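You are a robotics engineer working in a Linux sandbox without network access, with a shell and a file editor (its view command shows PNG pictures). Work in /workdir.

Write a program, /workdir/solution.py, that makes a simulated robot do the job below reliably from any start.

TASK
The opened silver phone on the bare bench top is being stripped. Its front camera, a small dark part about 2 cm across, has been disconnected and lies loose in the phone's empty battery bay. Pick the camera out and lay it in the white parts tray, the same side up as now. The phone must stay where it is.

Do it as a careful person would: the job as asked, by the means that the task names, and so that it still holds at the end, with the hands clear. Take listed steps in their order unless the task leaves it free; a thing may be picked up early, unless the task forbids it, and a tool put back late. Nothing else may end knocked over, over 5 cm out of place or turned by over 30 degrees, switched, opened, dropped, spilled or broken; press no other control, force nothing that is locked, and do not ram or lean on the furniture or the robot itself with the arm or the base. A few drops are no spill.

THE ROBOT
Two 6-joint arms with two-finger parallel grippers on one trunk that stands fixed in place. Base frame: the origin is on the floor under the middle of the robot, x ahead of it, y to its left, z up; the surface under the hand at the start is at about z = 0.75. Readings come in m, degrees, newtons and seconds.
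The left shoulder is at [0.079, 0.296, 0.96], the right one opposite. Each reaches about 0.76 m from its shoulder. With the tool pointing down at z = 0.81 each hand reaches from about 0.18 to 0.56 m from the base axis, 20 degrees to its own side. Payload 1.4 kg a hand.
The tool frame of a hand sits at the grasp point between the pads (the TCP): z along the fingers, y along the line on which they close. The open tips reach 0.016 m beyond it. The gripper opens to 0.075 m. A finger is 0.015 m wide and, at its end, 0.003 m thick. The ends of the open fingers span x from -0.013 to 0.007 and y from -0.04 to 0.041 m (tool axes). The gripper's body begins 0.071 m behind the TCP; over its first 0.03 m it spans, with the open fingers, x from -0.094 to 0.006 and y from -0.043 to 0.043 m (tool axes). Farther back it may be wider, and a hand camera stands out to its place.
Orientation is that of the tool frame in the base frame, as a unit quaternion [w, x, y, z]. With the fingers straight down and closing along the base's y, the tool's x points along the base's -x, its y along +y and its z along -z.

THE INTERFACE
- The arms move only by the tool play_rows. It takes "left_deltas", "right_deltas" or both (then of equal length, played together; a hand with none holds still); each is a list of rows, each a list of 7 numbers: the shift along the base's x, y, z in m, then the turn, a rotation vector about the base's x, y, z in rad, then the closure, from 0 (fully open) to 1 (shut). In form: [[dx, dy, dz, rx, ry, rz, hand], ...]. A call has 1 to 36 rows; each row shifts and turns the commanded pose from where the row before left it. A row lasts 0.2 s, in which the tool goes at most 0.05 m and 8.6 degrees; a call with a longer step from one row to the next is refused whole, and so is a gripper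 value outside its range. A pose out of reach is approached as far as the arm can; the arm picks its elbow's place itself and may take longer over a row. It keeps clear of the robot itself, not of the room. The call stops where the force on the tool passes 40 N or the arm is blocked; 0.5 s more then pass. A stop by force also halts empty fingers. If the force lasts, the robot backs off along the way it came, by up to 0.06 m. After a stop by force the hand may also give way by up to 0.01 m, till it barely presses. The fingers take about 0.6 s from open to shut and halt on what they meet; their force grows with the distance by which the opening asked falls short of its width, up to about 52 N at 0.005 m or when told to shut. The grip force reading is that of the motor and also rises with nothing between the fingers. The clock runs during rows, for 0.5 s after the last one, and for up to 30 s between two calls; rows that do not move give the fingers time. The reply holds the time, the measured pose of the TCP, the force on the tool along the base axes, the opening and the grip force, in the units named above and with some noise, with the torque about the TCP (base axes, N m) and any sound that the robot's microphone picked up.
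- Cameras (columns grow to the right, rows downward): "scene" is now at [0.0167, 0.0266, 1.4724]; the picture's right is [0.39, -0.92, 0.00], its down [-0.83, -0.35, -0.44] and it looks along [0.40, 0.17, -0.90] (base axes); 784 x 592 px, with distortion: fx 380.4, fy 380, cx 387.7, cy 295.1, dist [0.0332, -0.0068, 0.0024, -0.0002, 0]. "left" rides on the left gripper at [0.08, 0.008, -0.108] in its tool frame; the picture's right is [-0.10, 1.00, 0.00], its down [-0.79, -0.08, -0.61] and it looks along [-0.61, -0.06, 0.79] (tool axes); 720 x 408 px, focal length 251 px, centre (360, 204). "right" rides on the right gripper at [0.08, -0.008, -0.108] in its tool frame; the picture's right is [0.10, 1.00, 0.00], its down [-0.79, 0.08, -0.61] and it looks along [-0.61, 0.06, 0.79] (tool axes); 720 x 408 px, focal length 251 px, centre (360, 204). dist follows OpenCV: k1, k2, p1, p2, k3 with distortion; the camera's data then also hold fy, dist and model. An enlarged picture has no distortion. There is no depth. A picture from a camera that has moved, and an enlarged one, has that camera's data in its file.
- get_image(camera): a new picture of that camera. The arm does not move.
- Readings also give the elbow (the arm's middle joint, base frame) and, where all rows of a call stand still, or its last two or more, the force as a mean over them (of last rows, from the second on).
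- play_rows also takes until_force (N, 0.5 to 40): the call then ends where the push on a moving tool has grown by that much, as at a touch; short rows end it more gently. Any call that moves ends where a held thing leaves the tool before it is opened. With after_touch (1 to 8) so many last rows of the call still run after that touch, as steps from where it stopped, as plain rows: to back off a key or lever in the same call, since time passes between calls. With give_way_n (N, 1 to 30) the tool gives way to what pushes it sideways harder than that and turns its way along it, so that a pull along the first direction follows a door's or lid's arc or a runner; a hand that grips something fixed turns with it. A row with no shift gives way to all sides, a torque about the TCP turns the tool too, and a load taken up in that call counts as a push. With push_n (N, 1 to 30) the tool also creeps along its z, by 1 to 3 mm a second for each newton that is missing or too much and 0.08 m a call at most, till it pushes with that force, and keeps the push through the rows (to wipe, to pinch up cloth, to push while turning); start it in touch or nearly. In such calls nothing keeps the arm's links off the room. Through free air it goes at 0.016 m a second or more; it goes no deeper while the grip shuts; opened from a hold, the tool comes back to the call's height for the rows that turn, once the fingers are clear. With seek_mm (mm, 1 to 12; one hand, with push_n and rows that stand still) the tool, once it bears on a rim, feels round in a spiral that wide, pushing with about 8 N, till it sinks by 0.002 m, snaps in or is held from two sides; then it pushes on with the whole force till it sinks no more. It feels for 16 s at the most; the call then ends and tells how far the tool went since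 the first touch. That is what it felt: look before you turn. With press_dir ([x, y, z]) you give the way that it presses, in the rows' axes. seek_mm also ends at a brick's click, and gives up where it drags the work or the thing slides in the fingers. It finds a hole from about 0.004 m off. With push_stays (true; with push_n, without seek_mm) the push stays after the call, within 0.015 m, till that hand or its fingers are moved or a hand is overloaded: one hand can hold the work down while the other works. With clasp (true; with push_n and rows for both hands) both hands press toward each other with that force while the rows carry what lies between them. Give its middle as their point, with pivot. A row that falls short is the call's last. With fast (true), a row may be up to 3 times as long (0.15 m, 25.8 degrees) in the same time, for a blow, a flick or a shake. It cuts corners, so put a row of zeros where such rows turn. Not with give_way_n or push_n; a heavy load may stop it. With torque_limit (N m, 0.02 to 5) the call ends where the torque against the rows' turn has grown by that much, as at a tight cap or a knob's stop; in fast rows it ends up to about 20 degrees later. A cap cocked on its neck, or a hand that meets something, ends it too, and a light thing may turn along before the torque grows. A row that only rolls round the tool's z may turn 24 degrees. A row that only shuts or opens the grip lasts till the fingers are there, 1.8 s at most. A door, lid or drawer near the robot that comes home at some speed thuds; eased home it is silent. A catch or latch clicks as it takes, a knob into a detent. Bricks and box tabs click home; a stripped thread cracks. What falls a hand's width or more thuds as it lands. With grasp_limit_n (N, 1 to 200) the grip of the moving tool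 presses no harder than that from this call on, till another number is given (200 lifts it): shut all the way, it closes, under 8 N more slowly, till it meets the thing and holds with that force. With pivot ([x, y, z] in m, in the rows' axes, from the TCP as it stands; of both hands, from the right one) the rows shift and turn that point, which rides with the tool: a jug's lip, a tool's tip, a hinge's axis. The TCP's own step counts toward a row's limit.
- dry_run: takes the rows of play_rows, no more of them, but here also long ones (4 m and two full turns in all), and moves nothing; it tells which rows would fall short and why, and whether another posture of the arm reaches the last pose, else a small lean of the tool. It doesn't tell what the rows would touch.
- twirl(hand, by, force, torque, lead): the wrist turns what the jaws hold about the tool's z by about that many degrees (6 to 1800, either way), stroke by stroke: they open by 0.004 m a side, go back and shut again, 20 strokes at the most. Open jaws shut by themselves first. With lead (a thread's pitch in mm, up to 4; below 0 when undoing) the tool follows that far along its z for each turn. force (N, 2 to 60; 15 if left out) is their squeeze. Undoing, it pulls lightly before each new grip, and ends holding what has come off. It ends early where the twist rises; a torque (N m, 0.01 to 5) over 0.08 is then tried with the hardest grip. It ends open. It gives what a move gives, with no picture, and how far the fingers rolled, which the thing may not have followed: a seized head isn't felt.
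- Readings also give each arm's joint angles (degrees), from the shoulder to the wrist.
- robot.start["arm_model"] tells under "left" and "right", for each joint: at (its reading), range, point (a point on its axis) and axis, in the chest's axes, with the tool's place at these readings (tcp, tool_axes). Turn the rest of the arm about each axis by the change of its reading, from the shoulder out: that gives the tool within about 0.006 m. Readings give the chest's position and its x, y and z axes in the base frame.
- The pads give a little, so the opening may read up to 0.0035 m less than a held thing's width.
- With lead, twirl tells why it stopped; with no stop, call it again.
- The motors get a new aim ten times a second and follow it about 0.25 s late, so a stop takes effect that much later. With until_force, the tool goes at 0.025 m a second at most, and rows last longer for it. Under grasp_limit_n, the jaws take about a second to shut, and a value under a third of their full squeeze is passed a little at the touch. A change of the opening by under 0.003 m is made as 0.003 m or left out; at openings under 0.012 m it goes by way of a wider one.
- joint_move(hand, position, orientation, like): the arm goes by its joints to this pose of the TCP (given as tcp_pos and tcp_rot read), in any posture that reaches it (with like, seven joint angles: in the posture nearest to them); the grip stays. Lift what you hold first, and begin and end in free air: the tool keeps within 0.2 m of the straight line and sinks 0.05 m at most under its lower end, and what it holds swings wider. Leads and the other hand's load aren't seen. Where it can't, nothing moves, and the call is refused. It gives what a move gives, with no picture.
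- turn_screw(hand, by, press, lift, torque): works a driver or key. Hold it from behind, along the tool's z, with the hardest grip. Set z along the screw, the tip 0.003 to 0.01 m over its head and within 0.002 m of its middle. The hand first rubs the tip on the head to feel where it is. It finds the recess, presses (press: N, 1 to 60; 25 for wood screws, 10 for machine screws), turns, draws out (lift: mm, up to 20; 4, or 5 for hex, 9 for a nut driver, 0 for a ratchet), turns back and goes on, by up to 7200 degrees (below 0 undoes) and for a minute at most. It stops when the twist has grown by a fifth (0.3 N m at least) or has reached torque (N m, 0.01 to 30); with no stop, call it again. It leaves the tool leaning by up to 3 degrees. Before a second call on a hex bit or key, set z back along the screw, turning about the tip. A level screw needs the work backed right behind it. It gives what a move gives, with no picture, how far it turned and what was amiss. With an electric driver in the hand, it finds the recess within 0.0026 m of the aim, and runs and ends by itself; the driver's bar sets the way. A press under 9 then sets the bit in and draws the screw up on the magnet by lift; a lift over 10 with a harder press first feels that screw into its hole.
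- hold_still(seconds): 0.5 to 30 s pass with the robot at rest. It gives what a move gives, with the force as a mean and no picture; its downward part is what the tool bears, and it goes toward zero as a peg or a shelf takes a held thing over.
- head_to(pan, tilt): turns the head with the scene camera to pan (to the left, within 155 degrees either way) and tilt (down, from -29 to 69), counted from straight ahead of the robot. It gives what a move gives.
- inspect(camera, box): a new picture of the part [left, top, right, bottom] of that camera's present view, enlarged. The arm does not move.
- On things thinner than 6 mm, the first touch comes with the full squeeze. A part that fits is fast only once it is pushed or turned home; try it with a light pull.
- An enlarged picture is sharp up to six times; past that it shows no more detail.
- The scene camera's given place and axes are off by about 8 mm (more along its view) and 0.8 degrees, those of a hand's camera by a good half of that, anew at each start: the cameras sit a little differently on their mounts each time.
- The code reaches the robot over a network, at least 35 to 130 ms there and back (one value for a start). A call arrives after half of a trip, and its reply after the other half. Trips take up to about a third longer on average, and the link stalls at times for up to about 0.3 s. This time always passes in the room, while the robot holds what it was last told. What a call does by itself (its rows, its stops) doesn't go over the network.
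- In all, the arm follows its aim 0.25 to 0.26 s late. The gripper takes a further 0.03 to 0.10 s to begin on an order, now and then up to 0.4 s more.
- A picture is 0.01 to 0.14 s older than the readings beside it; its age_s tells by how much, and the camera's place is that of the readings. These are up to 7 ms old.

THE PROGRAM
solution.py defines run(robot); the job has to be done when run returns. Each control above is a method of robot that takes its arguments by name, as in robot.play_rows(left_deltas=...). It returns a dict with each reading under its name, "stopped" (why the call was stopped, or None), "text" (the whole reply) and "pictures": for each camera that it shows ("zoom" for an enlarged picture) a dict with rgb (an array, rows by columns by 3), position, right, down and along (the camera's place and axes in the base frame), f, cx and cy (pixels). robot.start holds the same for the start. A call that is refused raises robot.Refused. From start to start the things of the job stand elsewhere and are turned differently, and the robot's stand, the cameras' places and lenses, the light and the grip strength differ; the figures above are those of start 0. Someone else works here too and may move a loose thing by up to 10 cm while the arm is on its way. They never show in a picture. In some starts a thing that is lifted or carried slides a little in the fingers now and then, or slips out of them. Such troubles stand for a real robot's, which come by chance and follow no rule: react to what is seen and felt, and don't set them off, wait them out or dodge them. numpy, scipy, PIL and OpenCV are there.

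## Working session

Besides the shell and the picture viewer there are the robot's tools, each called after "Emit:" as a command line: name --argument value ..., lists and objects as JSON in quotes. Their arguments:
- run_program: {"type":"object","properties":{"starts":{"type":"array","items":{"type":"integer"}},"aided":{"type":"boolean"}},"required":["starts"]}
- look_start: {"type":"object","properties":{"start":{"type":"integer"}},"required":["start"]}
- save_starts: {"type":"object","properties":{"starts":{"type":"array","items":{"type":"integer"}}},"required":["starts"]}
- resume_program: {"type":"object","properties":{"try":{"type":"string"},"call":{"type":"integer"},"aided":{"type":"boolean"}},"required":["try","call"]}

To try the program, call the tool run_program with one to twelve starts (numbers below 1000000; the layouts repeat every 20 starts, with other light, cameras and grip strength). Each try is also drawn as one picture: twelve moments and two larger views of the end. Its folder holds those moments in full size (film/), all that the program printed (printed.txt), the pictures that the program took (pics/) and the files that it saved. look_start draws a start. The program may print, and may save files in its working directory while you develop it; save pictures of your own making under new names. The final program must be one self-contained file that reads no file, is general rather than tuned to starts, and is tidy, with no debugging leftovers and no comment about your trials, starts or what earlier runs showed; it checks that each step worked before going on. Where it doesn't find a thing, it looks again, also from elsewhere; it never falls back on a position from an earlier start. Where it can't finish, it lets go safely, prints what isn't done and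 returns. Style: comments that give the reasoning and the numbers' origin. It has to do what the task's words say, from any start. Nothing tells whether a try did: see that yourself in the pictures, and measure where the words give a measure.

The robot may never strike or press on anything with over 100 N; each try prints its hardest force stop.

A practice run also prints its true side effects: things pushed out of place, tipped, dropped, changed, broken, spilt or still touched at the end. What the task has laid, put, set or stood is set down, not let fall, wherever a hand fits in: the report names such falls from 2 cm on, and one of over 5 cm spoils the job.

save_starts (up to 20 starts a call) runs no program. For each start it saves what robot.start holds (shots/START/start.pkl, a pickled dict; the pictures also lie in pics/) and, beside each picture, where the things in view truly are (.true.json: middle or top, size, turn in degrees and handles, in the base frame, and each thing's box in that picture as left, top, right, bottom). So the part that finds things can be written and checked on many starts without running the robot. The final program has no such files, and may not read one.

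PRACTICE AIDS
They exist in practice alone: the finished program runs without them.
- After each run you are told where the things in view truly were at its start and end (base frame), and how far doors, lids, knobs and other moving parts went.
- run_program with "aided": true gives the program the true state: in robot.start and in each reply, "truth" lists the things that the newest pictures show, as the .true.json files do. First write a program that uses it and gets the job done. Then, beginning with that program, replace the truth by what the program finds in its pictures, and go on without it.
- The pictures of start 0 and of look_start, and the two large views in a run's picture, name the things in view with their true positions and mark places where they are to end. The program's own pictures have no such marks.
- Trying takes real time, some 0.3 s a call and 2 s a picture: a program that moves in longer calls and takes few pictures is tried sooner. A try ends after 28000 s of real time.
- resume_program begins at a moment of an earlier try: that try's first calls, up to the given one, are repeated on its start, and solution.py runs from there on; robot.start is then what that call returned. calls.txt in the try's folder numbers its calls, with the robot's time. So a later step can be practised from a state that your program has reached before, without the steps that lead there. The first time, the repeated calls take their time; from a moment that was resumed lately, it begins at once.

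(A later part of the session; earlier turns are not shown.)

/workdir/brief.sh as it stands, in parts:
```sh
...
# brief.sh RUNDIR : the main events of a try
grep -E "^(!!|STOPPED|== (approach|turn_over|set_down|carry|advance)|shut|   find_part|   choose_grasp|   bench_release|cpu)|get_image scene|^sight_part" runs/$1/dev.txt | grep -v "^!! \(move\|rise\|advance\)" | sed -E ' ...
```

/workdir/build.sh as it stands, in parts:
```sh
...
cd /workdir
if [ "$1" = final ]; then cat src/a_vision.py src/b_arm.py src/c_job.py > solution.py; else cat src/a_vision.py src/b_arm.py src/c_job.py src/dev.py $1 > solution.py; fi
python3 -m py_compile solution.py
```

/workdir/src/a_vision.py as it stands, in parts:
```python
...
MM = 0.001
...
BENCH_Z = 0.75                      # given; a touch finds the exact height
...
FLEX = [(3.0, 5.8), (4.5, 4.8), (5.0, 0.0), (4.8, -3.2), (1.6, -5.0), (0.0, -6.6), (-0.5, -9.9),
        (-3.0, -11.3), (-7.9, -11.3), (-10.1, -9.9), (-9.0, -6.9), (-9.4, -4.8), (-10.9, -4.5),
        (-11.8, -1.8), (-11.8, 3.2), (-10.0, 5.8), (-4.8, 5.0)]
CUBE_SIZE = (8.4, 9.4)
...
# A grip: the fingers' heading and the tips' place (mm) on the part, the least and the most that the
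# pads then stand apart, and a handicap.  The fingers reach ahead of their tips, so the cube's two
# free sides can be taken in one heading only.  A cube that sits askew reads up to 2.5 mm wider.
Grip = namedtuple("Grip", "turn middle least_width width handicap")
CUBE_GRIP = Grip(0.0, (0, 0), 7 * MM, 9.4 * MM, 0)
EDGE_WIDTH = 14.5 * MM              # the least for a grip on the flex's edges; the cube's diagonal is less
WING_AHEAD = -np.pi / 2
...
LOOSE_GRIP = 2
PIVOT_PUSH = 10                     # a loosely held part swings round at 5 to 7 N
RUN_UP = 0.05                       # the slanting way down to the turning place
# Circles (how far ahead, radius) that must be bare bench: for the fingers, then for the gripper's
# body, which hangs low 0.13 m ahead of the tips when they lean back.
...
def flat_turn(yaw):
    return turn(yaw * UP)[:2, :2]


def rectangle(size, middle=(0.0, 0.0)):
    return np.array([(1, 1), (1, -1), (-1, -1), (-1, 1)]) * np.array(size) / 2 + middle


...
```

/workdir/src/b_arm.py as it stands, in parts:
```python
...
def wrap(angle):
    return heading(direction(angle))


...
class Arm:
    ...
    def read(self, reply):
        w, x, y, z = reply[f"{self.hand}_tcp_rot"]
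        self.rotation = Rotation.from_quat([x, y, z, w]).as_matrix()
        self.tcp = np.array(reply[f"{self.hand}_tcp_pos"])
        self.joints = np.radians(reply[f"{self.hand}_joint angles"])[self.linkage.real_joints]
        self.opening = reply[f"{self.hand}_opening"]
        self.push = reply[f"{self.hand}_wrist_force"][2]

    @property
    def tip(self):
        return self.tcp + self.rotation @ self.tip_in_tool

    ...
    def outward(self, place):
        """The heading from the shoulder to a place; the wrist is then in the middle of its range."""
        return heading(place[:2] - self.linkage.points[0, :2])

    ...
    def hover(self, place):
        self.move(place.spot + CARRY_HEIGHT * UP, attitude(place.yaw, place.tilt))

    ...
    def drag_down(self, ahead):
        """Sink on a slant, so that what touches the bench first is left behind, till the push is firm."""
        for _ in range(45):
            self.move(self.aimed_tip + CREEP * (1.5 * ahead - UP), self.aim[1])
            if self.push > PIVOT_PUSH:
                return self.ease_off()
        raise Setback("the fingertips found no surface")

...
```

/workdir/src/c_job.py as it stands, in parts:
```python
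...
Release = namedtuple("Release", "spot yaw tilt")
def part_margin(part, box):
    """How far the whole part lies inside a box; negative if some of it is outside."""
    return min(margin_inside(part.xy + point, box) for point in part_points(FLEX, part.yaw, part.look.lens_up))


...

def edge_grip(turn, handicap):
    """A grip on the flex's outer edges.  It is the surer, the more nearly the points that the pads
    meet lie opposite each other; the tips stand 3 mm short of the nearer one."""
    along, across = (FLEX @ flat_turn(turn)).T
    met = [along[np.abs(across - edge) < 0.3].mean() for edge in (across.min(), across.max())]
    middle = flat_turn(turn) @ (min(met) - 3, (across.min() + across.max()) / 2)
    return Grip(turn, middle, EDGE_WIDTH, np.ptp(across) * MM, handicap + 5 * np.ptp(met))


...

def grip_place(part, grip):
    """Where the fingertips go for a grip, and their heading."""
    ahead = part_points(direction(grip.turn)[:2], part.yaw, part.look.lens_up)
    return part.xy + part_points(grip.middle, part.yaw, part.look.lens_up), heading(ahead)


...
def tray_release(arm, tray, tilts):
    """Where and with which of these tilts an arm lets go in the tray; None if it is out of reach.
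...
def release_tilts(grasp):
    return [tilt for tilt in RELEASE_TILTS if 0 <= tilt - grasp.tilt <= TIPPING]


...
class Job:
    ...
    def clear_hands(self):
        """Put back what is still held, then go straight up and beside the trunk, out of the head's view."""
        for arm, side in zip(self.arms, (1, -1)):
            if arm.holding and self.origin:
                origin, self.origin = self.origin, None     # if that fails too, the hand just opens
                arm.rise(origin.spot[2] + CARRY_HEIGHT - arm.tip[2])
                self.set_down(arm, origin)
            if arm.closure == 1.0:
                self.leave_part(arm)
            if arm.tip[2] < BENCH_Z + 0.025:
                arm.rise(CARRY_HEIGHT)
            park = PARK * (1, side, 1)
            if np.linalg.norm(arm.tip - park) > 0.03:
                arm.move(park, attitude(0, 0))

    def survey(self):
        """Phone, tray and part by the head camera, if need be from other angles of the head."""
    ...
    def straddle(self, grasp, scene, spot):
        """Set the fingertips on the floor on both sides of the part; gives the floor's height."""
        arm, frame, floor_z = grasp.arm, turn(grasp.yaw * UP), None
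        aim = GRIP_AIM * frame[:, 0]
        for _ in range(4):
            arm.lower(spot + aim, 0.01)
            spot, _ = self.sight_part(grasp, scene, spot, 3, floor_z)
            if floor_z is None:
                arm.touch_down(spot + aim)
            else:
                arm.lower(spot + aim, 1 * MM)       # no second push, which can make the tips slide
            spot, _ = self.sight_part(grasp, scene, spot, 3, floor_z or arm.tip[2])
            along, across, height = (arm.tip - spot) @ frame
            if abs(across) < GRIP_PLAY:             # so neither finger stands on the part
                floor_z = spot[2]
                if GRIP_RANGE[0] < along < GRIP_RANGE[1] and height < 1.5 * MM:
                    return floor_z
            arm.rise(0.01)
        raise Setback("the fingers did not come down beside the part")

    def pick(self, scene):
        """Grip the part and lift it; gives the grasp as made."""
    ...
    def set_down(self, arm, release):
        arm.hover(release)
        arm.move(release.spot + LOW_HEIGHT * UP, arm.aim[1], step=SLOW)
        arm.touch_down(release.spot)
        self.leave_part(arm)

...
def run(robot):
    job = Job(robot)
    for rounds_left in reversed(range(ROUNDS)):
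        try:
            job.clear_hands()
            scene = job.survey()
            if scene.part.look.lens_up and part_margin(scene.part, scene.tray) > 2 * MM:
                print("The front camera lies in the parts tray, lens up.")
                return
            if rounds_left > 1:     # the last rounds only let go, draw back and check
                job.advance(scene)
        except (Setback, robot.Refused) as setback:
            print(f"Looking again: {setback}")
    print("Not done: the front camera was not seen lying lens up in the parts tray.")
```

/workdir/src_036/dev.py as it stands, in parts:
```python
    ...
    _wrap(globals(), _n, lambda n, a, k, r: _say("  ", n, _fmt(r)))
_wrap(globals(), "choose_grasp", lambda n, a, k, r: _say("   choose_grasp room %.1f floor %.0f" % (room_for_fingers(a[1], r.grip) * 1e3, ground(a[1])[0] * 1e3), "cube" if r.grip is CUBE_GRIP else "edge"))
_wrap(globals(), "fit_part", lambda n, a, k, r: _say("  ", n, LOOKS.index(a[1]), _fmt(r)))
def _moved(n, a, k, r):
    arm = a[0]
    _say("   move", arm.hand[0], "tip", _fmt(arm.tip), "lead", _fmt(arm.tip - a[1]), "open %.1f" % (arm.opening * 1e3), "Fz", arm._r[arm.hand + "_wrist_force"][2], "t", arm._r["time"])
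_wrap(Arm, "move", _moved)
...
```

View /workdir/pics/m.png

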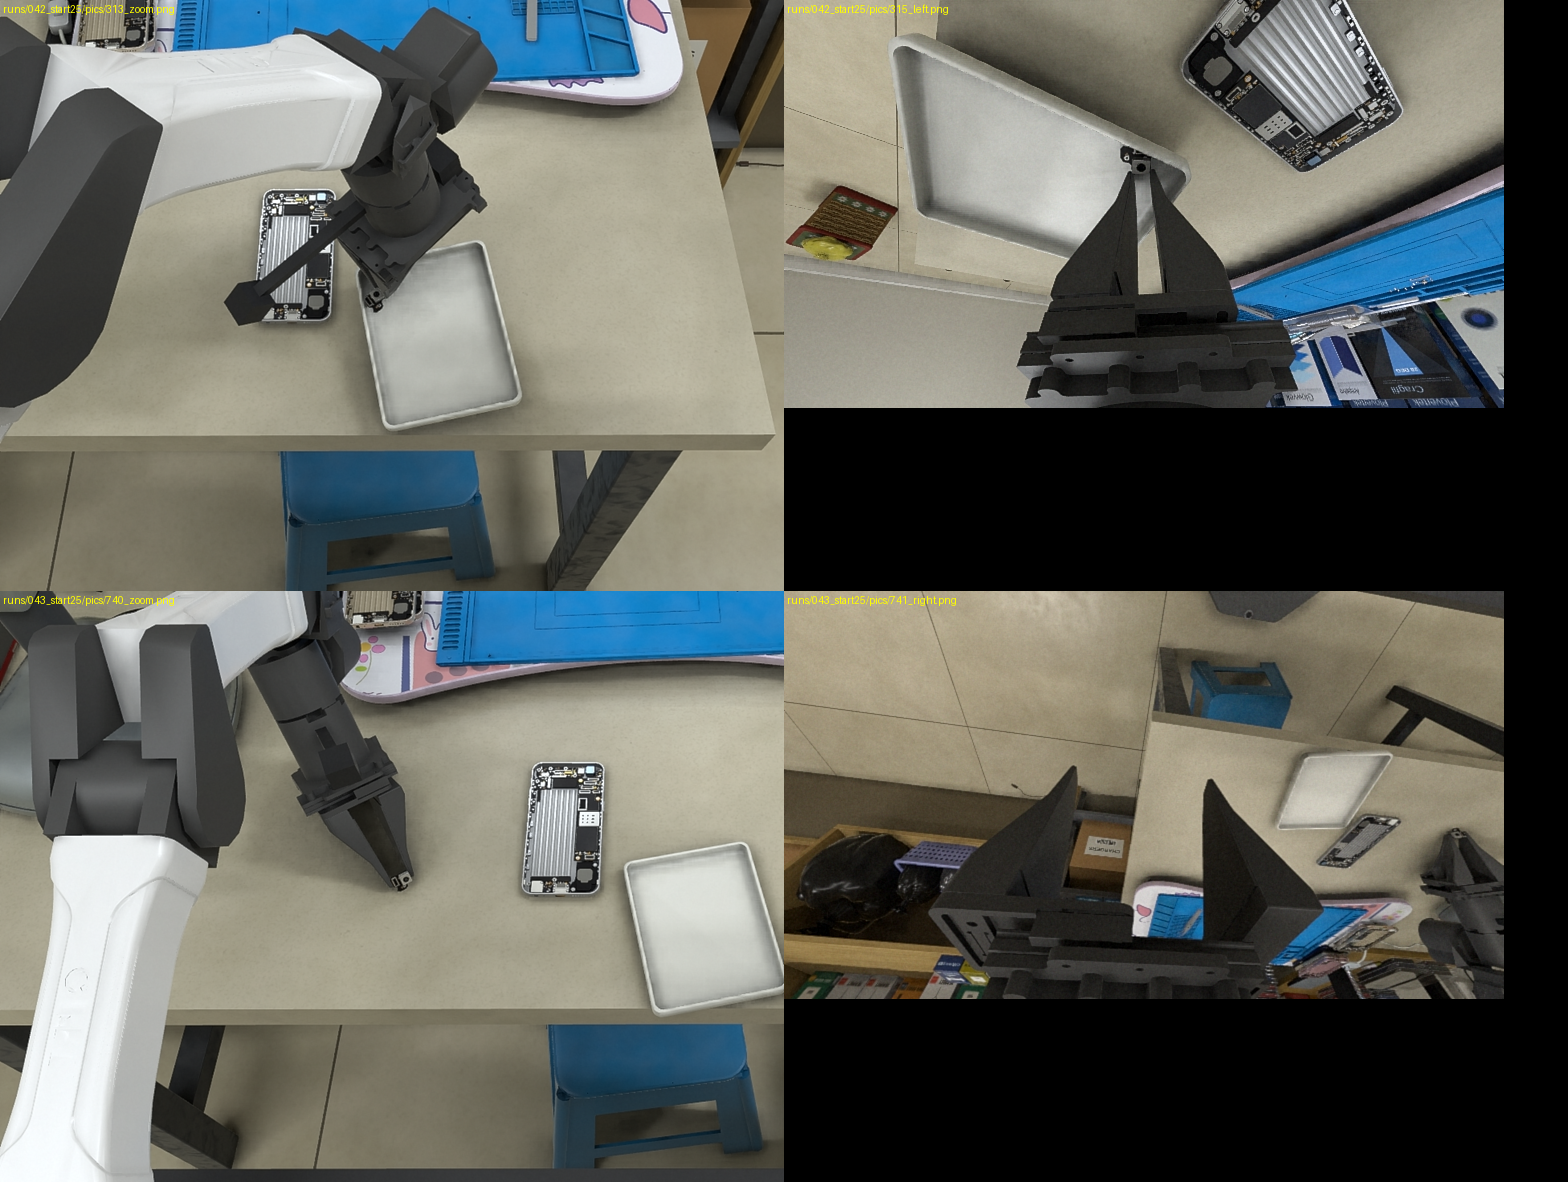

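```bash
cd /workdir; f(){ awk "/DROP $2/,/DROP $(($2+1))/" runs/$1/dev.txt | grep -vE "^   move|find_(phone|tray|bay)|clear_hands|^open_to|^rise" | sed -E 's/ phone \[[^]]*\] -?[0-9]+ t[0-9]+//; s/s tray/T/; s/offset.*//' | awk '/choose_grasp Grasp/{n++} {L[NR]=$0; if ($0 ~ /choose_grasp Grasp/) last=NR} END{for(i=last-1;i<=NR;i++) print L[i]}' | cut -c1-120 | grep -v "inspect.*left" ; }; f 041_start33 1; f 041_start33 2;  f 041_start23 0
```

```text
   find_part Part([467.4, -46.1] -126 0)
   choose_grasp Grasp(left -96 12 g30)
   choose_grasp room 31.5 floor 3 edge
   locate_camera None
   fit_part 0 Found([452.1, -36.9] -126 0.72)
   fit_part 1 Found([452.1, -36.9] -126 0.72)
sight_part tip-spot [6.7, -11.7, 40.0] yaw -96 
   locate_camera None
   fit_part 0 Found([453.6, -35.2] -126 0.75)
   fit_part 1 Found([453.8, -35.4] -126 0.77)
sight_part tip-spot [1.7, -3.9, 21.9] yaw -96 
== approach (Grasp(left -96 15 g30), [455.7, -25.7, 756.0])
   locate_camera None
   fit_part 0 Found([454.3, -35.6] -126 0.75)
   fit_part 1 Found([454.3, -35.6] -126 0.77)
sight_part tip-spot [0.3, 0.1, 8.9] yaw -96 
touch_down tip [455.7, -26.9, 756.3] open 27.3 grip 0.6
   fit_part 0 Found([453.5, -35.3] -126 0.72)
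   fit_part 1 Found([453.5, -35.3] -126 0.75)
sight_part tip-spot [1.2, 0.5, 0.0] yaw -96 
== straddle 0.7563
shut tip [456.9, -27.5, 758.3] open 0.0 grip 16.7
!! pick Setback('the fingers did not close on the part')
  #277 get_image scene camera [443.0, -44.0, 756.0] 138 t0  T [454.0, -37.0, 757.0] -110 t0
=========== DROP 2
   find_part Part([466.4, -47.8] -130 0)
   choose_grasp Grasp(left 5 15 g135)
   choose_grasp room 22.9 floor 3 edge
   locate_camera (R[-1.4, -2.3, 2.8], [357.5, -52.5, 893.2])
   fit_part 0 Found([443.4, -38.2] -130 0.76)
   fit_part 1 Found([443.5, -38.4] -130 0.77)
sight_part tip-spot [-6.3, -6.8, 44.4] yaw 5 
   locate_camera None
   fit_part 0 Found([445.4, -36.4] -128 0.69)
   fit_part 1 Found([445.5, -36.6] -130 0.74)
sight_part tip-spot [-7.4, -3.5, 25.2] yaw 5 
== approach (Grasp(left 5 15 g135), [442.3, -33.1, 752.4])
   locate_camera None
   fit_part 0 Found([444.6, -37.3] -128 0.66)
   fit_part 1 Found([444.8, -37.6] -128 0.69)
sight_part tip-spot [2.0, 0.3, 9.5] yaw 7 
touch_down tip [442.0, -33.9, 756.4] open 27.0 grip 0.6
   fit_part 0 Found([439.0, -38.8] -132 0.77)
   fit_part 1 Found([439.3, -39.0] -130 0.77)
sight_part tip-spot [6.1, 0.8, 0.0] yaw 3 
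   fit_part 0 Found([436.8, -36.6] -134 0.75)
   fit_part 1 Found([437.0, -36.6] -134 0.75)
sight_part tip-spot [3.1, 0.2, 4.9] yaw 1 
   fit_part 0 Found([436.5, -36.5] -134 0.74)
   fit_part 1 Found([436.8, -36.5] -132 0.75)
sight_part tip-spot [1.8, -0.6, 1.0] yaw 3 
== straddle 0.7564
shut tip [435.3, -32.5, 757.9] open 0.6 grip 0.1
!! pick Setback('the fingers did not close on the part')
  #339 get_image scene camera [462.0, -45.0, 756.0] 17 t0  T [453.0, -42.0, 757.0] -110 t0
=========== DROP 3
   find_part Part([472.7, -30.2] -36 0)
   choose_grasp Grasp(left 9 21 g45)
   choose_grasp room 1.4 floor 3 edge
   locate_camera (R[-2.8, -2.4, 5.8], [355.9, -43.4, 893.9])
   fit_part 0 Found([466.6, -21.3] -36 0.87)
   fit_part 1 Found([466.6, -21.3] -36 0.83)
sight_part tip-spot [5.9, -5.2, 46.7] yaw 9 
   locate_camera (R[-3.7, -1.5, 5.8], [356.9, -34.8, 888.6])
   fit_part 0 Found([470.9, -21.7] -34 0.81)
   fit_part 1 Found([471.1, -21.5] -34 0.78)
sight_part tip-spot [-3.3, 1.1, 31.6] yaw 11 
== approach (Grasp(left 9 15 g45), [460.3, -21.4, 747.2])
   locate_camera None
   fit_part 0 Found([471.5, -22.6] -34 0.76)
   fit_part 1 Found([471.7, -22.5] -34 0.73)
sight_part tip-spot [-0.8, 2.0, 8.2] yaw 11 
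touch_down tip [463.0, -22.6, 750.1] open 25.5 grip 0.0
   fit_part 0 Found([469.1, -21.7] -36 0.81)
   fit_part 1 Found([469.1, -21.5] -36 0.81)
sight_part tip-spot [4.2, -2.2, 0.0] yaw 9 
== straddle 0.7501
shut tip [464.1, -25.7, 752.6] open 0.0 grip 7.3
!! pick Setback('the fingers did not close on the part')
  #202 get_image scene camera [468.0, -28.0, 756.0] -122 t0  T [461.0, -86.0, 757.0] 34 t0
=========== DROP 1
```

```bash
cd /workdir; cat > t15.py <<'E'
import glob,re,collections
for f in sorted(glob.glob('runs/0[2-4]*/dev.txt')):
    look=None;g=None;kind=None;last=None;truth=None
    for l in open(f):
        m=re.search(r'find_part Part\(.* (-?\d+) (\d)\)',l)
        if m: look=int(m[2])
        m=re.search(r'choose_grasp Grasp\((\w+) (-?\d+) (\d+) g(-?\d+)\)',l)
        if m: g=m.groups(); last=None
        m=re.search(r'choose_grasp room (\S+) floor (\d) (\w+)',l)
        if m: kind=m.groups()
        m=re.search(r'camera \[.*?\] -?\d+ t(\d+)',l)
        if m: truth=m[1]
        m=re.search(r'sight_part tip-spot (\[.*?\])',l)
        if m: last=m[1]
        m=re.search(r'^shut tip .* open (\S+)',l)
        if m and g and kind:
            if kind[2]=='edge' : print(f[5:16],'look',look,'t',truth,'g',g[3],'tilt',g[2],'floor',kind[1],'room',kind[0],last,'open',m[1])
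            g=None
E
python3 t15.py | sort -k3,3 -s
```

```text
036_start30 look 0 t 0 g -105 tilt 6 floor 0 room 3.0 [4.0, 0.6, 0.0] open 16.2
036_start33 look 0 t 0 g -90 tilt 21 floor 3 room 3.2 [3.8, -0.8, 0.0] open 16.3
036_start33 look 0 t 0 g -90 tilt 6 floor 3 room 0.6 [2.6, -2.1, 0.0] open 8.5
041_start23 look 0 t 0 g 45 tilt 21 floor 3 room 1.4 [4.2, -2.2, 0.0] open 0.0
041_start23 look 0 t 0 g 45 tilt 18 floor 3 room 1.9 [0.6, -0.1, 0.0] open 0.0
041_start23 look 0 t 0 g 0 tilt 18 floor 3 room -5.8 [4.1, -1.2, 0.4] open 0.0
041_start25 look 0 t 0 g -45 tilt 6 floor 1 room 3.5 [1.7, 0.9, 0.0] open 8.5
041_start25 look 0 t 0 g -120 tilt 6 floor 1 room 3.1 [2.1, 2.1, 0.0] open 16.1
041_start25 look 0 t 0 g -45 tilt 6 floor 3 room 3.1 [2.3, 0.7, 0.0] open 23.0
041_start33 look 0 t 0 g 30 tilt 12 floor 3 room 31.5 [1.2, 0.5, 0.0] open 0.0
041_start33 look 0 t 0 g 135 tilt 15 floor 3 room 22.9 [1.8, -0.6, 1.0] open 0.6
041_start33 look 0 t 0 g -150 tilt 18 floor 3 room 29.6 [3.1, -0.2, 0.0] open 0.8
036_start30 look 1 t 18 g 75 tilt 6 floor 1 room 0.7 [4.1, -0.6, 0.0] open 0.0
036_start32 look 1 t 0 g 30 tilt 6 floor 0 room 0.1 [2.9, -0.5, 1.0] open 0.0
036_start32 look 1 t 0 g 165 tilt 6 floor 0 room -1.5 [4.5, -2.1, 0.0] open 0.0
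036_start33 look 1 t 21 g 75 tilt 6 floor 1 room -1.7 [3.0, 0.8, 0.0] open 0.0
041_start33 look 1 t 13 g 90 tilt 6 floor 1 room -0.1 [4.8, 1.0, 0.0] open 16.3
034_start42 look 2 t 180 g 135 tilt 6 floor 1 room 3.7 [0.2, 0.0, 0.0] open 23.0
034_start42 look 2 t 180 g 90 tilt 6 floor 0 room 6.9 [-0.5, -0.7, -0.3] open 16.2
034_start42 look 2 t 180 g -90 tilt 6 floor 0 room 58.5 [0.1, -1.0, 0.0] open 16.2
036_start30 look 2 t 180 g -90 tilt 6 floor 0 room 17.9 [0.9, -0.2, 0.2] open 16.2
041_start25 look 2 t 180 g 135 tilt 6 floor 1 room 1.3 [0.5, 0.2, 0.0] open 23.0
041_start25 look 2 t 180 g -90 tilt 6 floor 0 room 78.3 [0.2, 1.5, 0.0] open 16.1
041_start25 look 2 t 180 g -90 tilt 6 floor 0 room 93.2 [-0.1, 1.3, 0.0] open 16.1
041_start25 look 2 t 180 g -90 tilt 6 floor 0 room 109.2 [0.1, 0.8, 0.0] open 16.1
041_start25 look 2 t 180 g -90 tilt 6 floor 0 room 118.1 [-0.3, 0.1, 0.0] open 16.1
041_start25 look 2 t 180 g -90 tilt 6 floor 0 room 123.3 [0.8, 0.2, 0.0] open 16.1
```

```bash
cd /workdir; python3 - <<'E'
p='src/c_job.py'; s=open(p).read()
old=s[s.index("def edge_grip"):s.index("def grip_place")]
new='''def cube_grip(turn, handicap):
    """A grip for the part lens up, when its flex lies too flat to be pinched.  Off the heading of
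    choice a finger stands on the connector or the wing, and off the square the pads meet corners."""
    width = np.ptp(rectangle(CUBE_SIZE) @ flat_turn(turn)[:, 1])
    return Grip(turn, (0, 0), 7 * MM, width * MM, handicap + np.degrees(abs(wrap(4 * turn)) / 4))


def edge_grip(turn, handicap):
    """A grip for the part lens down, on the raised flex's edges.  It is the surer, the more nearly the
    points that the pads meet lie opposite each other; the tips stand 3 mm short of the nearer one."""
    along, across = (FLEX @ flat_turn(turn)).T
    met = [along[np.abs(across - edge) < 0.3].mean() for edge in (across.min(), across.max())]
    middle = flat_turn(turn) @ (min(met) - 3, (across.min() + across.max()) / 2)
    return Grip(turn, middle, EDGE_WIDTH, np.ptp(across) * MM, handicap + 5 * np.ptp(met))


def grips(lens_up):
    """The grip of choice, and others all round for where it does not fit."""
    grip, best_turn = (cube_grip, 0.0) if lens_up else (edge_grip, WING_AHEAD)
    return [grip(best_turn, 0)] + [grip(turn, 80) for turn in np.radians(np.arange(-180, 180, 15))]


'''
s=s.replace(old,new)
s=s.replace("# so neither finger stands on the part","# so neither finger stands on top of it")
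s=s.replace("part_margin(scene.part, scene.tray) > 2 * MM:","part_margin(scene.part, scene.tray) > 0:")
s=s.replace("""            if arm.holding and self.origin:
""","""            if arm.holding and self.origin and arm.tip[2] > self.origin.spot[2] + 0.01:
""")
open(p,'w').write(s)
p='src/a_vision.py'; s=open(p).read()
s=s.replace('''# pads then stand apart, and a handicap.  The fingers reach ahead of their tips, so the cube's two
# free sides can be taken in one heading only.  A cube that sits askew reads up to 2.5 mm wider.
''','''# pads then stand apart, and a handicap.  The fingers reach ahead of their tips, so only heading 0
# takes the cube's two free sides.  A part that sits askew reads up to 2.5 mm wider.
''')
s=s.replace("CUBE_GRIP = Grip(0.0, (0, 0), 7 * MM, 9.4 * MM, 0)\n","")
s=s.replace('''PIVOT_PUSH = 10                     # a loosely held part swings round at 5 to 7 N
''','''PIVOT_PUSH = 10                     # a loosely held part swings round at 5 to 7 N
MOST_DRAG = 14                      # once it has, the tips themselves rub on the bench and can jam
''')
open(p,'w').write(s)
p='src/b_arm.py'; s=open(p).read()
s=s.replace('''        self.push = reply[f"{self.hand}_wrist_force"][2]
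''','''        force = reply[f"{self.hand}_wrist_force"]
        self.drag, self.push = np.hypot(*force[:2]), force[2]
''')
s=s.replace("if self.push > PIVOT_PUSH:","if self.push > PIVOT_PUSH or self.drag > MOST_DRAG:")
open(p,'w').write(s)
p='src/dev.py'; s=open(p).read()
s=s.replace('"cube" if r.grip is CUBE_GRIP else "edge"','"cube" if a[1].part.look.lens_up else "edge"')
s=s.replace('"Fz", arm._r[arm.hand + "_wrist_force"][2],','"Fz", arm._r[arm.hand + "_wrist_force"][2], "Fxy %.1f" % arm.drag,')
open(p,'w').write(s)
E
cat > src/exp9.py <<'E'

_grips=grips
def _exp(robot):
    global grips
    import builtins
    job=Job(robot)
    turns=[0,30,45,90,135,150,180,-135,-90,-60,-45,-15,0]
    in_tray=int(abs(robot.start["left_tcp_pos"][0]*1e4))%2
    out=[]
    for t,nt in zip(turns,turns[1:]):
        try:
            job.clear_hands(); scene=job.survey()
            grips=lambda up: [cube_grip(np.radians(t),0)]
            arms=job.arms; job.arms=arms[:1]
            try: grasp=job.pick(scene); arm=grasp.arm
            finally: job.arms=arms
            op=arm.opening
            if in_tray: rel=tray_release(arm,scene.tray,release_tilts(grasp))
            else:
                xy=scene.phone.xy+[-0.03,0.1]; rel=Release(np.append(xy,BENCH_Z)+arm.offset,arm.outward(xy),grasp.tilt)
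            rel=rel._replace(yaw=rel.yaw-wrap(np.radians(nt-t))/2)
            arm.hover(rel)
            r=robot.get_image(camera="scene"); c=[x for x in r["truth"] if x["name"]=="front camera"]
            job.set_down(arm,rel)
            out.append("%d: %.1f t%s/%d"%(t,op*1e3,c[0].get("tilt") if c else "?",rel.tilt-grasp.tilt))
        except (Setback,robot.Refused) as e: out.append("%d: %s"%(t,str(e)[4:44]))
    job.clear_hands()
    builtins.print("tray" if in_tray else "bench",out)
_run=_exp
E
./build.sh src/exp9.py
```

```text
(no output)
```

Emit:
run_program --starts '[33,25,38]' --aided true

```text
start 33: the program ran to its end; ended at 921 s after 917 calls; force stops 0; side effects: none; picture: runs/044_start33/film.png
truly, at the start (base frame, m): front camera middle [0.426, 0.099, 0.753], turned -90.0 degrees; white parts tray top [0.444, -0.036, 0.753], turned -110.0 degrees; opened phone middle [0.43, 0.09, 0.753], turned -90.0 degrees; parts tray middle [0.444, -0.036, 0.757], turned -110.0 degrees; speaker module middle [0.38, 0.07, 0.753], turned -90.0 degrees; logic board middle [0.439, 0.082, 0.753], turned -90.0 degrees; speaker module middle [0.649, 0.256, 0.8], turned -85.0 degrees; fan rotor middle [0.547, 0.46, 1.156], turned to -0.2 degrees (shut 0.0, open 360.0); opened phone middle [0.697, 0.28, 0.8], turned -85.0 degrees; logic board middle [0.707, 0.273, 0.799], turned -85.0 degrees; opened phone middle [0.709, 0.278, 0.793], turned -81.0 degrees; tilting fan head middle [0.547, 0.489, 1.157], turned to -0.0 degrees (shut 0.0, open 30.0); mobile phone middle [0.71, 0.274, 0.786], turned -88.0 degrees; table fan middle [0.551, 0.524, 0.935], turned -90.0 degrees
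truly, at the end (base frame, m): front camera middle [0.445, -0.047, 0.756], turned -135.0 degrees; white parts tray top [0.448, -0.047, 0.753], turned -110.0 degrees; opened phone middle [0.431, 0.089, 0.753], turned -90.0 degrees; speaker module middle [0.38, 0.069, 0.753], turned -90.0 degrees; logic board middle [0.44, 0.081, 0.753], turned -90.0 degrees; rear camera middle [0.492, 0.069, 0.753], turned -90.0 degrees; table fan middle [0.551, 0.524, 0.935], turned -90.0 degrees; parts tray middle [0.448, -0.047, 0.757], turned -110.0 degrees; fan rotor middle [0.547, 0.46, 1.156], turned to -0.2 degrees (shut 0.0, open 360.0); tilting fan head middle [0.547, 0.489, 1.157], turned to -0.0 degrees (shut 0.0, open 30.0); speaker module middle [0.649, 0.256, 0.8], turned -85.0 degrees; opened phone middle [0.697, 0.28, 0.8], turned -85.0 degrees
truly, parts that move: fan rotor turns from 0 (shut) to 360 (open) degrees: -0.2 at the start, -0.2 to -0.2 on the way, -0.2 at the end; tilting fan head turns from 0 (shut) to 30 (open) degrees: -0 at the start, -0 to -0 on the way, -0 at the end; tweezer arm turns from 0 (shut) to 3 (open) degrees: 3.2 at the start, 3.2 to 3.2 on the way, 3.2 at the end; brass-capped screwdriver swivel turns from 0 (shut) to 360 (open) degrees: -0.2 at the start, -0.2 to -0.2 on the way, -0.2 at the end; fan dial turns from 0 (shut) to 120 (open) degrees: 0 at the start, 0 to 0 on the way, 0 at the end; cross screwdriver swivel turns from 0 (shut) to 360 (open) degrees: -1.6 at the start, -1.6 to -1.6 on the way, -1.6 at the end
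tray ['0: 9.2 t10/6', '30: part is not where it was', '45: 10.5 t1/0', '90: 8.5 t3/0', '135: left arm: stopped in row 8 (left hand): ', '150: fingers did not close on the part', '180: 9.6 t5/3', '-135: 12.9 t5/0', '-90: 8.3 t1/0', '-60: 8.8 t2/0', '-45: 12.7 t2/0', '-15: 9.2 t1/0']

start 25: the program ran to its end; ended at 574 s after 600 calls; force stops 0; side effects: none; picture: runs/044_start25/film.png
truly, at the start (base frame, m): front camera middle [0.476, 0.099, 0.753], turned -90.0 degrees; white parts tray top [0.394, -0.031, 0.753], turned 178.0 degrees; opened phone middle [0.48, 0.09, 0.753], turned -90.0 degrees; parts tray middle [0.394, -0.031, 0.757], turned 178.0 degrees; speaker module middle [0.43, 0.07, 0.753], turned -90.0 degrees; logic board middle [0.49, 0.082, 0.753], turned -90.0 degrees; rear camera middle [0.541, 0.07, 0.753], turned -90.0 degrees; speaker module middle [0.699, 0.256, 0.8], turned -85.0 degrees; fan dial middle [0.566, 0.531, 0.951], turned to 0.0 degrees (shut 0.0, open 120.0); tweezer arm middle [0.759, -0.136, 0.792], turned to 3.2 degrees (shut 0.0, open 3.0); curved tweezers middle [0.769, -0.139, 0.787], turned -5.0 degrees; table fan middle [0.601, 0.524, 0.935], turned -90.0 degrees; fan rotor middle [0.597, 0.459, 1.156], turned to -0.2 degrees (shut 0.0, open 360.0); opened phone middle [0.747, 0.28, 0.8], turned -85.0 degrees; tilting fan head middle [0.597, 0.489, 1.157], turned to -0.0 degrees (shut 0.0, open 30.0); logic board middle [0.757, 0.272, 0.799], turned -85.0 degrees
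truly, at the end (base frame, m): front camera middle [0.449, 0.188, 0.752], turned -109.0 degrees; white parts tray top [0.394, -0.031, 0.753], turned 178.0 degrees; opened phone middle [0.48, 0.091, 0.753], turned -90.0 degrees; speaker module middle [0.43, 0.071, 0.753], turned -90.0 degrees; parts tray middle [0.394, -0.031, 0.757], turned 178.0 degrees; fan dial middle [0.566, 0.531, 0.951], turned to 0.0 degrees (shut 0.0, open 120.0); logic board middle [0.49, 0.082, 0.753], turned -90.0 degrees; table fan middle [0.601, 0.524, 0.935], turned -90.0 degrees; fan rotor middle [0.597, 0.459, 1.156], turned to -0.2 degrees (shut 0.0, open 360.0); tilting fan head middle [0.597, 0.489, 1.157], turned to -0.0 degrees (shut 0.0, open 30.0)
truly, parts that move: fan dial turns from 0 (shut) to 120 (open) degrees: 0 at the start, 0 to 0 on the way, 0 at the end; tweezer arm turns from 0 (shut) to 3 (open) degrees: 3.2 at the start, 3.2 to 3.2 on the way, 3.2 at the end; fan rotor turns from 0 (shut) to 360 (open) degrees: -0.2 at the start, -0.2 to -0.2 on the way, -0.2 at the end; tilting fan head turns from 0 (shut) to 30 (open) degrees: -0 at the start, -0 to -0 on the way, -0 at the end
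bench ['0: 9.7 t4/0', '30: fingers did not close on the part', '45: fingers did not close on the part', '90: her hand reaches the part', '135: her hand reaches the part', '150: her hand reaches the part', '180: 9.4 t2/0', '-135: 8.7 t3/0', '-90: 9.0 t3/0', '-60: 8.7 t2/0', '-45: fingers did not close on the part', '-15: 9.4 t3/0']

start 38: the program ran to its end; ended at 514 s after 544 calls; force stops 0; side effects: none; picture: runs/044_start38/film.png
truly, at the start (base frame, m): front camera middle [0.476, 0.149, 0.753], turned -90.0 degrees; white parts tray top [0.419, -0.012, 0.753], turned -130.0 degrees; opened phone middle [0.48, 0.14, 0.753], turned -90.0 degrees; speaker module middle [0.43, 0.12, 0.753], turned -90.0 degrees; logic board middle [0.49, 0.132, 0.753], turned -90.0 degrees; parts tray middle [0.419, -0.012, 0.757], turned -130.0 degrees
truly, at the end (base frame, m): front camera middle [0.447, 0.243, 0.752], turned -109.0 degrees; white parts tray top [0.419, -0.012, 0.753], turned -130.0 degrees; opened phone middle [0.48, 0.142, 0.753], turned -90.0 degrees; speaker module middle [0.43, 0.123, 0.753], turned -90.0 degrees; logic board middle [0.49, 0.134, 0.753], turned -90.0 degrees; parts tray middle [0.419, -0.012, 0.757], turned -130.0 degrees; fan rotor middle [0.597, 0.509, 1.156], turned to -0.2 degrees (shut 0.0, open 360.0); table fan middle [0.601, 0.574, 0.935], turned -90.0 degrees; speaker module middle [0.699, 0.306, 0.8], turned -85.0 degrees; tilting fan head middle [0.597, 0.539, 1.157], turned to -0.0 degrees (shut 0.0, open 30.0)
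truly, parts that move: fan rotor turns from 0 (shut) to 360 (open) degrees: -0.2 at the start, -0.2 to -0.2 on the way, -0.2 at the end; tweezer arm turns from 0 (shut) to 3 (open) degrees: 3.2 at the start, 3.2 to 3.2 on the way, 3.2 at the end; fan dial turns from 0 (shut) to 120 (open) degrees: 0 at the start, 0 to 0 on the way, 0 at the end; tilting fan head turns from 0 (shut) to 30 (open) degrees: -0 at the start, -0 to -0 on the way, -0 at the end
bench ['0: 9.5 t1/0', '30: fingers did not close on the part', '45: fingers did not close on the part', '90: her hand reaches the part', '135: her hand reaches the part', '150: her hand reaches the part', '180: her hand reaches the part', '-135: 8.8 t6/0', '-90: 8.8 t2/0', '-60: 8.3 t0/0', '-45: 12.8 t1/0', '-15: 9.4 t10/0']
```

```bash
cd /workdir; cat > t16.py <<'E'
import glob,re,sys
for f in sorted(glob.glob('runs/%s*/dev.txt'%sys.argv[1])):
    look=None;g=None;kind=None;last=None;truth=None;z=None
    for l in open(f):
        m=re.search(r'find_part Part\(.* (-?\d+) (\d)\)',l)
        if m: look=int(m[2])
        m=re.search(r'choose_grasp Grasp\((\w+) (-?\d+) (\d+) g(-?\d+)\)',l)
        if m: g=m.groups(); last=None
        m=re.search(r'choose_grasp room (\S+) floor (\d) (\w+)',l)
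        if m: kind=m.groups()
        m=re.search(r'camera \[.*?\] -?\d+ t(\d+)',l)
        if m: truth=m[1]
        m=re.search(r'sight_part tip-spot (\[.*?\])',l)
        if m: last=m[1]
        m=re.search(r'^shut tip .* open (\S+)',l)
        if m and g and kind:
            print(f[5:16],'look',look,'t',truth,'g',g[3],'tilt',g[2],'floor',kind[1],last,'open',m[1])
            g=None
E
python3 t16.py 044; grep -m1 -B22 "not where" runs/044_start33/dev.txt | grep -v "move\|find_\(ph\|tr\|bay\)" | cut -c1-120
```

```text
044_start25 look 0 t 0 g 0 tilt 6 floor 1 [2.0, -1.3, 0.0] open 9.7
044_start25 look 0 t 0 g 30 tilt 6 floor 0 [2.2, -0.7, 0.0] open 0.0
044_start25 look 0 t 0 g 45 tilt 6 floor 0 [3.3, 0.4, 0.0] open 0.0
044_start25 look 0 t 0 g 180 tilt 6 floor 0 [1.7, -0.2, 0.0] open 9.4
044_start25 look 0 t 3 g -135 tilt 6 floor 0 [0.5, -0.4, 0.0] open 9.7
044_start25 look 0 t 0 g -90 tilt 6 floor 0 [2.4, 0.8, 0.0] open 9.0
044_start25 look 0 t 0 g -60 tilt 6 floor 0 [-0.4, 0.5, 0.0] open 8.7
044_start25 look 0 t 0 g -45 tilt 6 floor 0 [2.5, -0.2, 0.0] open 0.2
044_start25 look 0 t 1 g -15 tilt 6 floor 0 [2.2, 0.5, 0.0] open 9.4
044_start33 look 0 t 0 g 0 tilt 6 floor 1 [1.7, 0.3, 0.0] open 9.2
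044_start33 look 0 t 0 g 45 tilt 27 floor 3 [-0.6, 1.7, 0.0] open 10.5
044_start33 look 0 t 0 g 90 tilt 21 floor 3 [2.0, -2.4, 0.9] open 8.5
044_start33 look 0 t 0 g 135 tilt 15 floor 3 [1.7, -1.6, 1.4] open 12.7
044_start33 look 0 t 0 g 150 tilt 9 floor 3 [1.7, 0.2, 1.2] open 0.0
044_start33 look 0 t 1 g 180 tilt 9 floor 3 [1.7, 0.7, 1.0] open 9.6
044_start33 look 0 t 2 g -135 tilt 18 floor 3 [-0.8, 0.4, 0.0] open 12.9
044_start33 look 0 t 0 g -90 tilt 18 floor 3 [1.7, 0.3, 0.0] open 8.3
044_start33 look 0 t 0 g -60 tilt 18 floor 3 [0.5, 0.4, 0.0] open 8.8
044_start33 look 0 t 0 g -45 tilt 21 floor 3 [0.7, 0.0, 1.0] open 12.7
044_start33 look 0 t 1 g -15 tilt 18 floor 3 [2.4, 0.2, 0.0] open 9.2
044_start38 look 0 t 0 g 0 tilt 6 floor 1 [1.4, 1.5, 0.0] open 9.5
044_start38 look 0 t 0 g 30 tilt 6 floor 0 [-0.8, -0.5, 0.0] open 0.0
044_start38 look 0 t 0 g 45 tilt 6 floor 0 [0.7, -0.2, 0.0] open 0.3
044_start38 look 0 t 0 g -135 tilt 6 floor 0 [-0.8, 1.0, 0.0] open 12.2
044_start38 look 0 t 0 g -90 tilt 6 floor 0 [3.3, 0.2, 0.0] open 8.8
044_start38 look 0 t 0 g -60 tilt 6 floor 0 [-0.5, 0.0, 0.0] open 8.3
044_start38 look 0 t 0 g -45 tilt 6 floor 0 [-0.4, -0.6, 0.0] open 12.8
044_start38 look 0 t 0 g -15 tilt 6 floor 0 [1.1, 1.0, 0.0] open 9.4
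  #80 inspect scene camera [436.0, -43.0, 756.0] -141 t0  phone [431.0, 89.0, 753.0] -90 t0 s tray [444.0, -36.0, 757.0]
  #81 inspect scene camera [436.0, -43.0, 756.0] -141 t0  phone [431.0, 89.0, 753.0] -90 t0 s tray [444.0, -36.0, 757.0]
   fit_part 0 Found([463.7, -43.1] -50 0.81)
   fit_part 1 Found([463.9, -42.9] -50 0.78)
   fit_part 2 Found([453.3, -43.1] -128 0.62)
   find_part Part([463.7, -43.1] -50 0)
   choose_grasp Grasp(left -20 15 g30)
   choose_grasp room 28.4 floor 3 cube
open_to tip [257.3, 307.8, 930.0] open 20.2 grip 0.2
  #84 inspect left camera [436.0, -43.0, 756.0] -141 t0  phone [431.0, 89.0, 753.0] -90 t0 s tray [444.0, -36.0, 757.0] 
   locate_camera None
   fit_part 0 Found([440.3, -30.3] -52 0.87)
   fit_part 1 Found([440.3, -30.3] -52 0.82)
sight_part tip-spot [3.7, -9.1, 45.5] yaw -22 offset [-23.8, 2.4, 5.1]
  #86 inspect left camera [480.0, -51.0, 756.0] -141 t0  phone [431.0, 89.0, 753.0] -90 t0 s tray [444.0, -36.0, 757.0] 
   locate_camera None
   fit_part 0 Found([483.3, -40.3] -76 0.40)
   fit_part 1 Found([475.1, -54.3] -20 0.44)
!! sight_part Setback('the part is not where it was')
```

```bash
cd /workdir; sed -i 's|handicap + np.degrees(abs(wrap(4 \* turn)) / 4))|handicap + np.degrees(wrap(4 * turn) / 4) ** 2 / 10)|; s|and off the square the pads meet corners."""|and off the square, corners can slip out."""|' src/c_job.py; awk "/DROP 0/,/DROP 1/" runs/041_start23/dev.txt | grep -vE "fit_part|find_(phone|tray|bay)|clear_hands|^open_to|^rise|inspect scene" | sed -E 's/ phone \[[^]]*\] -?[0-9]+ t[0-9]+//; s/s tray/T/' | cut -c1-130 | head -50
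```

```text
=========== DROP 0
  #52 get_image scene camera [474.0, -17.0, 766.0] -131 t0  T [459.0, -85.0, 757.0] 34 t0
   find_part Part([490.1, -20.4] -40 0)
   choose_grasp Grasp(right 35 12 g75)
   choose_grasp room -3.5 floor 0 edge
   move r tip [383.3, 19.3, 903.3] lead [0.2, -3.1, 3.3] open 74.9 Fz -2.5 t 66.7
  #57 inspect right camera [474.0, -17.0, 766.0] -131 t0  T [459.0, -85.0, 757.0] 34 t0
   find_fingertips [1.2, 4.7, 13.7]
== measure_fingertips None
   move r tip [486.1, -12.3, 797.4] lead [0.1, 1.1, 4.5] open 26.0 Fz 0.7 t 70.3
  #60 inspect right camera [474.0, -17.0, 766.0] -131 t0  T [459.0, -85.0, 757.0] 34 t0
   locate_camera None
sight_part tip-spot [-2.0, -9.9, 44.5] yaw 37 offset [1.9, 7.0, 2.9]
   move r tip [484.5, -5.9, 779.2] lead [2.4, -2.8, 4.3] open 26.0 Fz 0.0 t 72.1
  #62 inspect right camera [474.0, -17.0, 766.0] -131 t0  T [459.0, -85.0, 757.0] 34 t0
   locate_camera None
sight_part tip-spot [-1.4, -6.5, 26.3] yaw 39 offset [1.9, 7.0, 2.9]
== approach (Grasp(right 37 12 g75), [481.7, 0.1, 752.9])
   move r tip [482.9, -2.4, 778.5] lead [1.9, -2.5, 5.6] open 26.0 Fz 1.6 t 73.4
   move r tip [483.0, -0.2, 776.3] lead [2.4, -1.7, 5.4] open 26.0 Fz 0.0 t 74.2
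   move r tip [482.8, 0.1, 774.8] lead [2.7, -1.7, 5.9] open 26.0 Fz 0.5 t 74.9
   move r tip [483.6, 0.6, 773.3] lead [3.8, -1.3, 6.4] open 26.0 Fz 1.1 t 75.7
   move r tip [483.1, 0.8, 771.2] lead [4.1, -1.1, 6.3] open 26.0 Fz 1.5 t 76.4
   move r tip [482.5, 0.4, 768.9] lead [4.0, -1.3, 6.0] open 26.0 Fz 0.7 t 77.2
   move r tip [481.5, 0.7, 766.1] lead [3.2, -1.0, 5.2] open 26.0 Fz 0.7 t 77.9
   move r tip [481.6, 1.3, 764.9] lead [3.0, -0.3, 6.0] open 26.0 Fz 1.4 t 78.7
   move r tip [482.0, 1.3, 764.6] lead [3.1, 0.1, 7.7] open 26.0 Fz 1.5 t 79.5
   move r tip [480.9, 0.5, 760.9] lead [1.9, -0.2, 6.0] open 26.0 Fz 1.2 t 80.2
  #73 inspect right camera [474.0, -17.0, 766.0] -131 t0  T [459.0, -85.0, 757.0] 34 t0
   locate_camera None
sight_part tip-spot [-23.3, -15.6, 8.0] yaw 1 offset [1.9, 7.0, 2.9]
   move r tip [484.3, 8.0, 756.7] lead [1.3, -2.3, 3.8] open 26.0 Fz 0.5 t 81.5
   move r tip [487.5, 17.3, 755.5] lead [1.8, -0.7, 4.7] open 26.0 Fz 0.7 t 82.3
   move r tip [488.6, 21.3, 755.1] lead [1.4, -1.7, 6.3] open 26.0 Fz 1.0 t 83.0
   move r tip [488.9, 22.7, 754.9] lead [0.7, -3.3, 8.0] open 26.0 Fz 1.4 t 83.8
   move r tip [488.7, 22.9, 754.8] lead [-0.2, -5.4, 9.9] open 26.0 Fz 3.9 t 84.5
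   move r tip [488.3, 23.0, 755.0] lead [-1.6, -7.5, 12.1] open 26.0 Fz 2.7 t 85.3
   move r tip [488.3, 22.6, 754.3] lead [-2.7, -10.1, 13.5] open 26.0 Fz 4.9 t 86.0
   move r tip [487.7, 22.0, 754.2] lead [-3.4, -10.1, 15.4] open 26.0 Fz 5.1 t 86.8
   move r tip [486.5, 21.3, 753.9] lead [-4.8, -10.1, 17.1] open 26.0 Fz 6.1 t 87.6
   move r tip [486.6, 21.1, 754.2] lead [-4.5, -9.1, 19.4] open 26.0 Fz 5.6 t 88.3
   move r tip [487.3, 22.0, 754.0] lead [-3.9, -7.9, 21.2] open 26.0 Fz 6.9 t 89.1
   move r tip [487.6, 22.4, 753.8] lead [-4.3, -8.6, 23.0] open 26.0 Fz 6.9 t 89.8
   move r tip [487.3, 22.0, 753.9] lead [-4.6, -8.9, 17.1] open 26.0 Fz 5.9 t 90.6
touch_down tip [487.3, 22.0, 753.9] open 26.0 grip 0.1
  #87 inspect right camera [474.0, -17.0, 766.0] -131 t0  T [459.0, -85.0, 757.0] 34 t0
!! sight_part Setback('the part is not where it was')
!! straddle Setback('the part is not where it was')
!! pick Setback('the part is not where it was')
!! advance Setback('the part is not where it was')
```

```bash
cd /workdir; awk "/DROP 0/,/DROP 1/" runs/041_start23/dev.txt | grep -vE "fit_part|find_(phone|tray|bay)|^open_to|inspect scene" | sed -E 's/ phone \[[^]]*\] -?[0-9]+ t[0-9]+//; s/s tray/T/' | cut -c1-130 | awk '/!! advance/{n++} n>=1' | grep -v "^   move" | head -30; awk "/DROP 0/,/DROP 1/" runs/041_start23/dev.txt | grep -B4 "!! move" | cut -c1-120 | head -24
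```

```text
!! advance Setback('the part is not where it was')
rise tip [484.6, 18.7, 781.8] open 26.0 grip 0.0
== clear_hands None
  #97 get_image scene camera [474.0, -17.0, 766.0] -131 t0  T [459.0, -85.0, 757.0] 34 t0
   find_part Part([490.1, -20.4] -40 0)
   choose_grasp Grasp(right 35 12 g75)
   choose_grasp room -3.5 floor 0 edge
  #102 inspect right camera [474.0, -17.0, 766.0] -131 t0  T [459.0, -85.0, 757.0] 34 t0
   locate_camera None
sight_part tip-spot [-3.0, -15.6, 42.3] yaw 37 offset [1.9, 7.0, 2.9]
  #104 inspect right camera [474.0, -17.0, 766.0] -131 t0  T [459.0, -85.0, 757.0] 34 t0
   locate_camera None
sight_part tip-spot [0.6, -2.4, 27.5] yaw 39 offset [1.9, 7.0, 2.9]
== approach (Grasp(right 37 12 g75), [481.6, -0.5, 752.9])
  #113 inspect right camera [474.0, -17.0, 766.0] -131 t0  T [459.0, -85.0, 757.0] 34 t0
   locate_camera None
sight_part tip-spot [-35.3, -16.5, 7.8] yaw 5 offset [1.9, 7.0, 2.9]
!! move Setback('the right arm: out of reach')
!! touch_down Setback('the right arm: out of reach')
!! straddle Setback('the right arm: out of reach')
!! pick Setback('the right arm: out of reach')
!! advance Setback('the right arm: out of reach')
rise tip [491.3, 22.4, 784.9] open 26.0 grip 0.1
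!! move Setback('the right arm: out of reach')
!! clear_hands Setback('the right arm: out of reach')
rise tip [478.4, 11.6, 804.1] open 26.0 grip 0.0
== clear_hands None
  #132 get_image scene camera [474.0, -17.0, 766.0] -131 t0  T [459.0, -85.0, 757.0] 34 t0
   find_part Part([490.1, -20.4] -40 0)
   choose_grasp Grasp(right 35 12 g75)
sight_part tip-spot [-35.3, -16.5, 7.8] yaw 5 offset [1.9, 7.0, 2.9]
   move r tip [486.3, 6.5, 759.8] lead [2.4, -1.0, 3.0] open 26.0 Fz 0.8 t 122.5
   move r tip [491.8, 14.6, 756.9] lead [3.0, -1.6, 2.1] open 26.0 Fz 1.0 t 123.3
   move r tip [494.3, 23.7, 753.4] lead [2.3, -0.9, 0.6] open 26.0 Fz -0.2 t 124.1
!! move Setback('the right arm: out of reach')
--
   move r tip [495.0, 25.4, 762.8] lead [-1.0, 1.3, 0.0] open 26.0 Fz 0.5 t 128.0
   move r tip [495.9, 26.0, 767.4] lead [-0.5, 2.2, 2.5] open 26.0 Fz 1.3 t 128.8
   move r tip [491.3, 22.4, 784.9] lead [-5.1, -1.4, -2.4] open 26.0 Fz 0.1 t 129.9
rise tip [491.3, 22.4, 784.9] open 26.0 grip 0.1
!! move Setback('the right arm: out of reach')
--
   move r tip [501.4, 9.1, 788.0] lead [11.1, 7.1, 17.3] open 26.0 Fz 0.5 t 156.2
   move r tip [504.3, 11.1, 786.4] lead [11.3, 7.4, 17.7] open 26.0 Fz 1.7 t 157.1
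   move r tip [505.5, 11.7, 783.6] lead [9.6, 6.0, 16.9] open 26.0 Fz 1.3 t 158.0
   move r tip [507.6, 12.3, 782.9] lead [10.6, 6.0, 18.2] open 26.0 Fz -0.1 t 158.9
!! move Setback('the right arm: out of reach')
```

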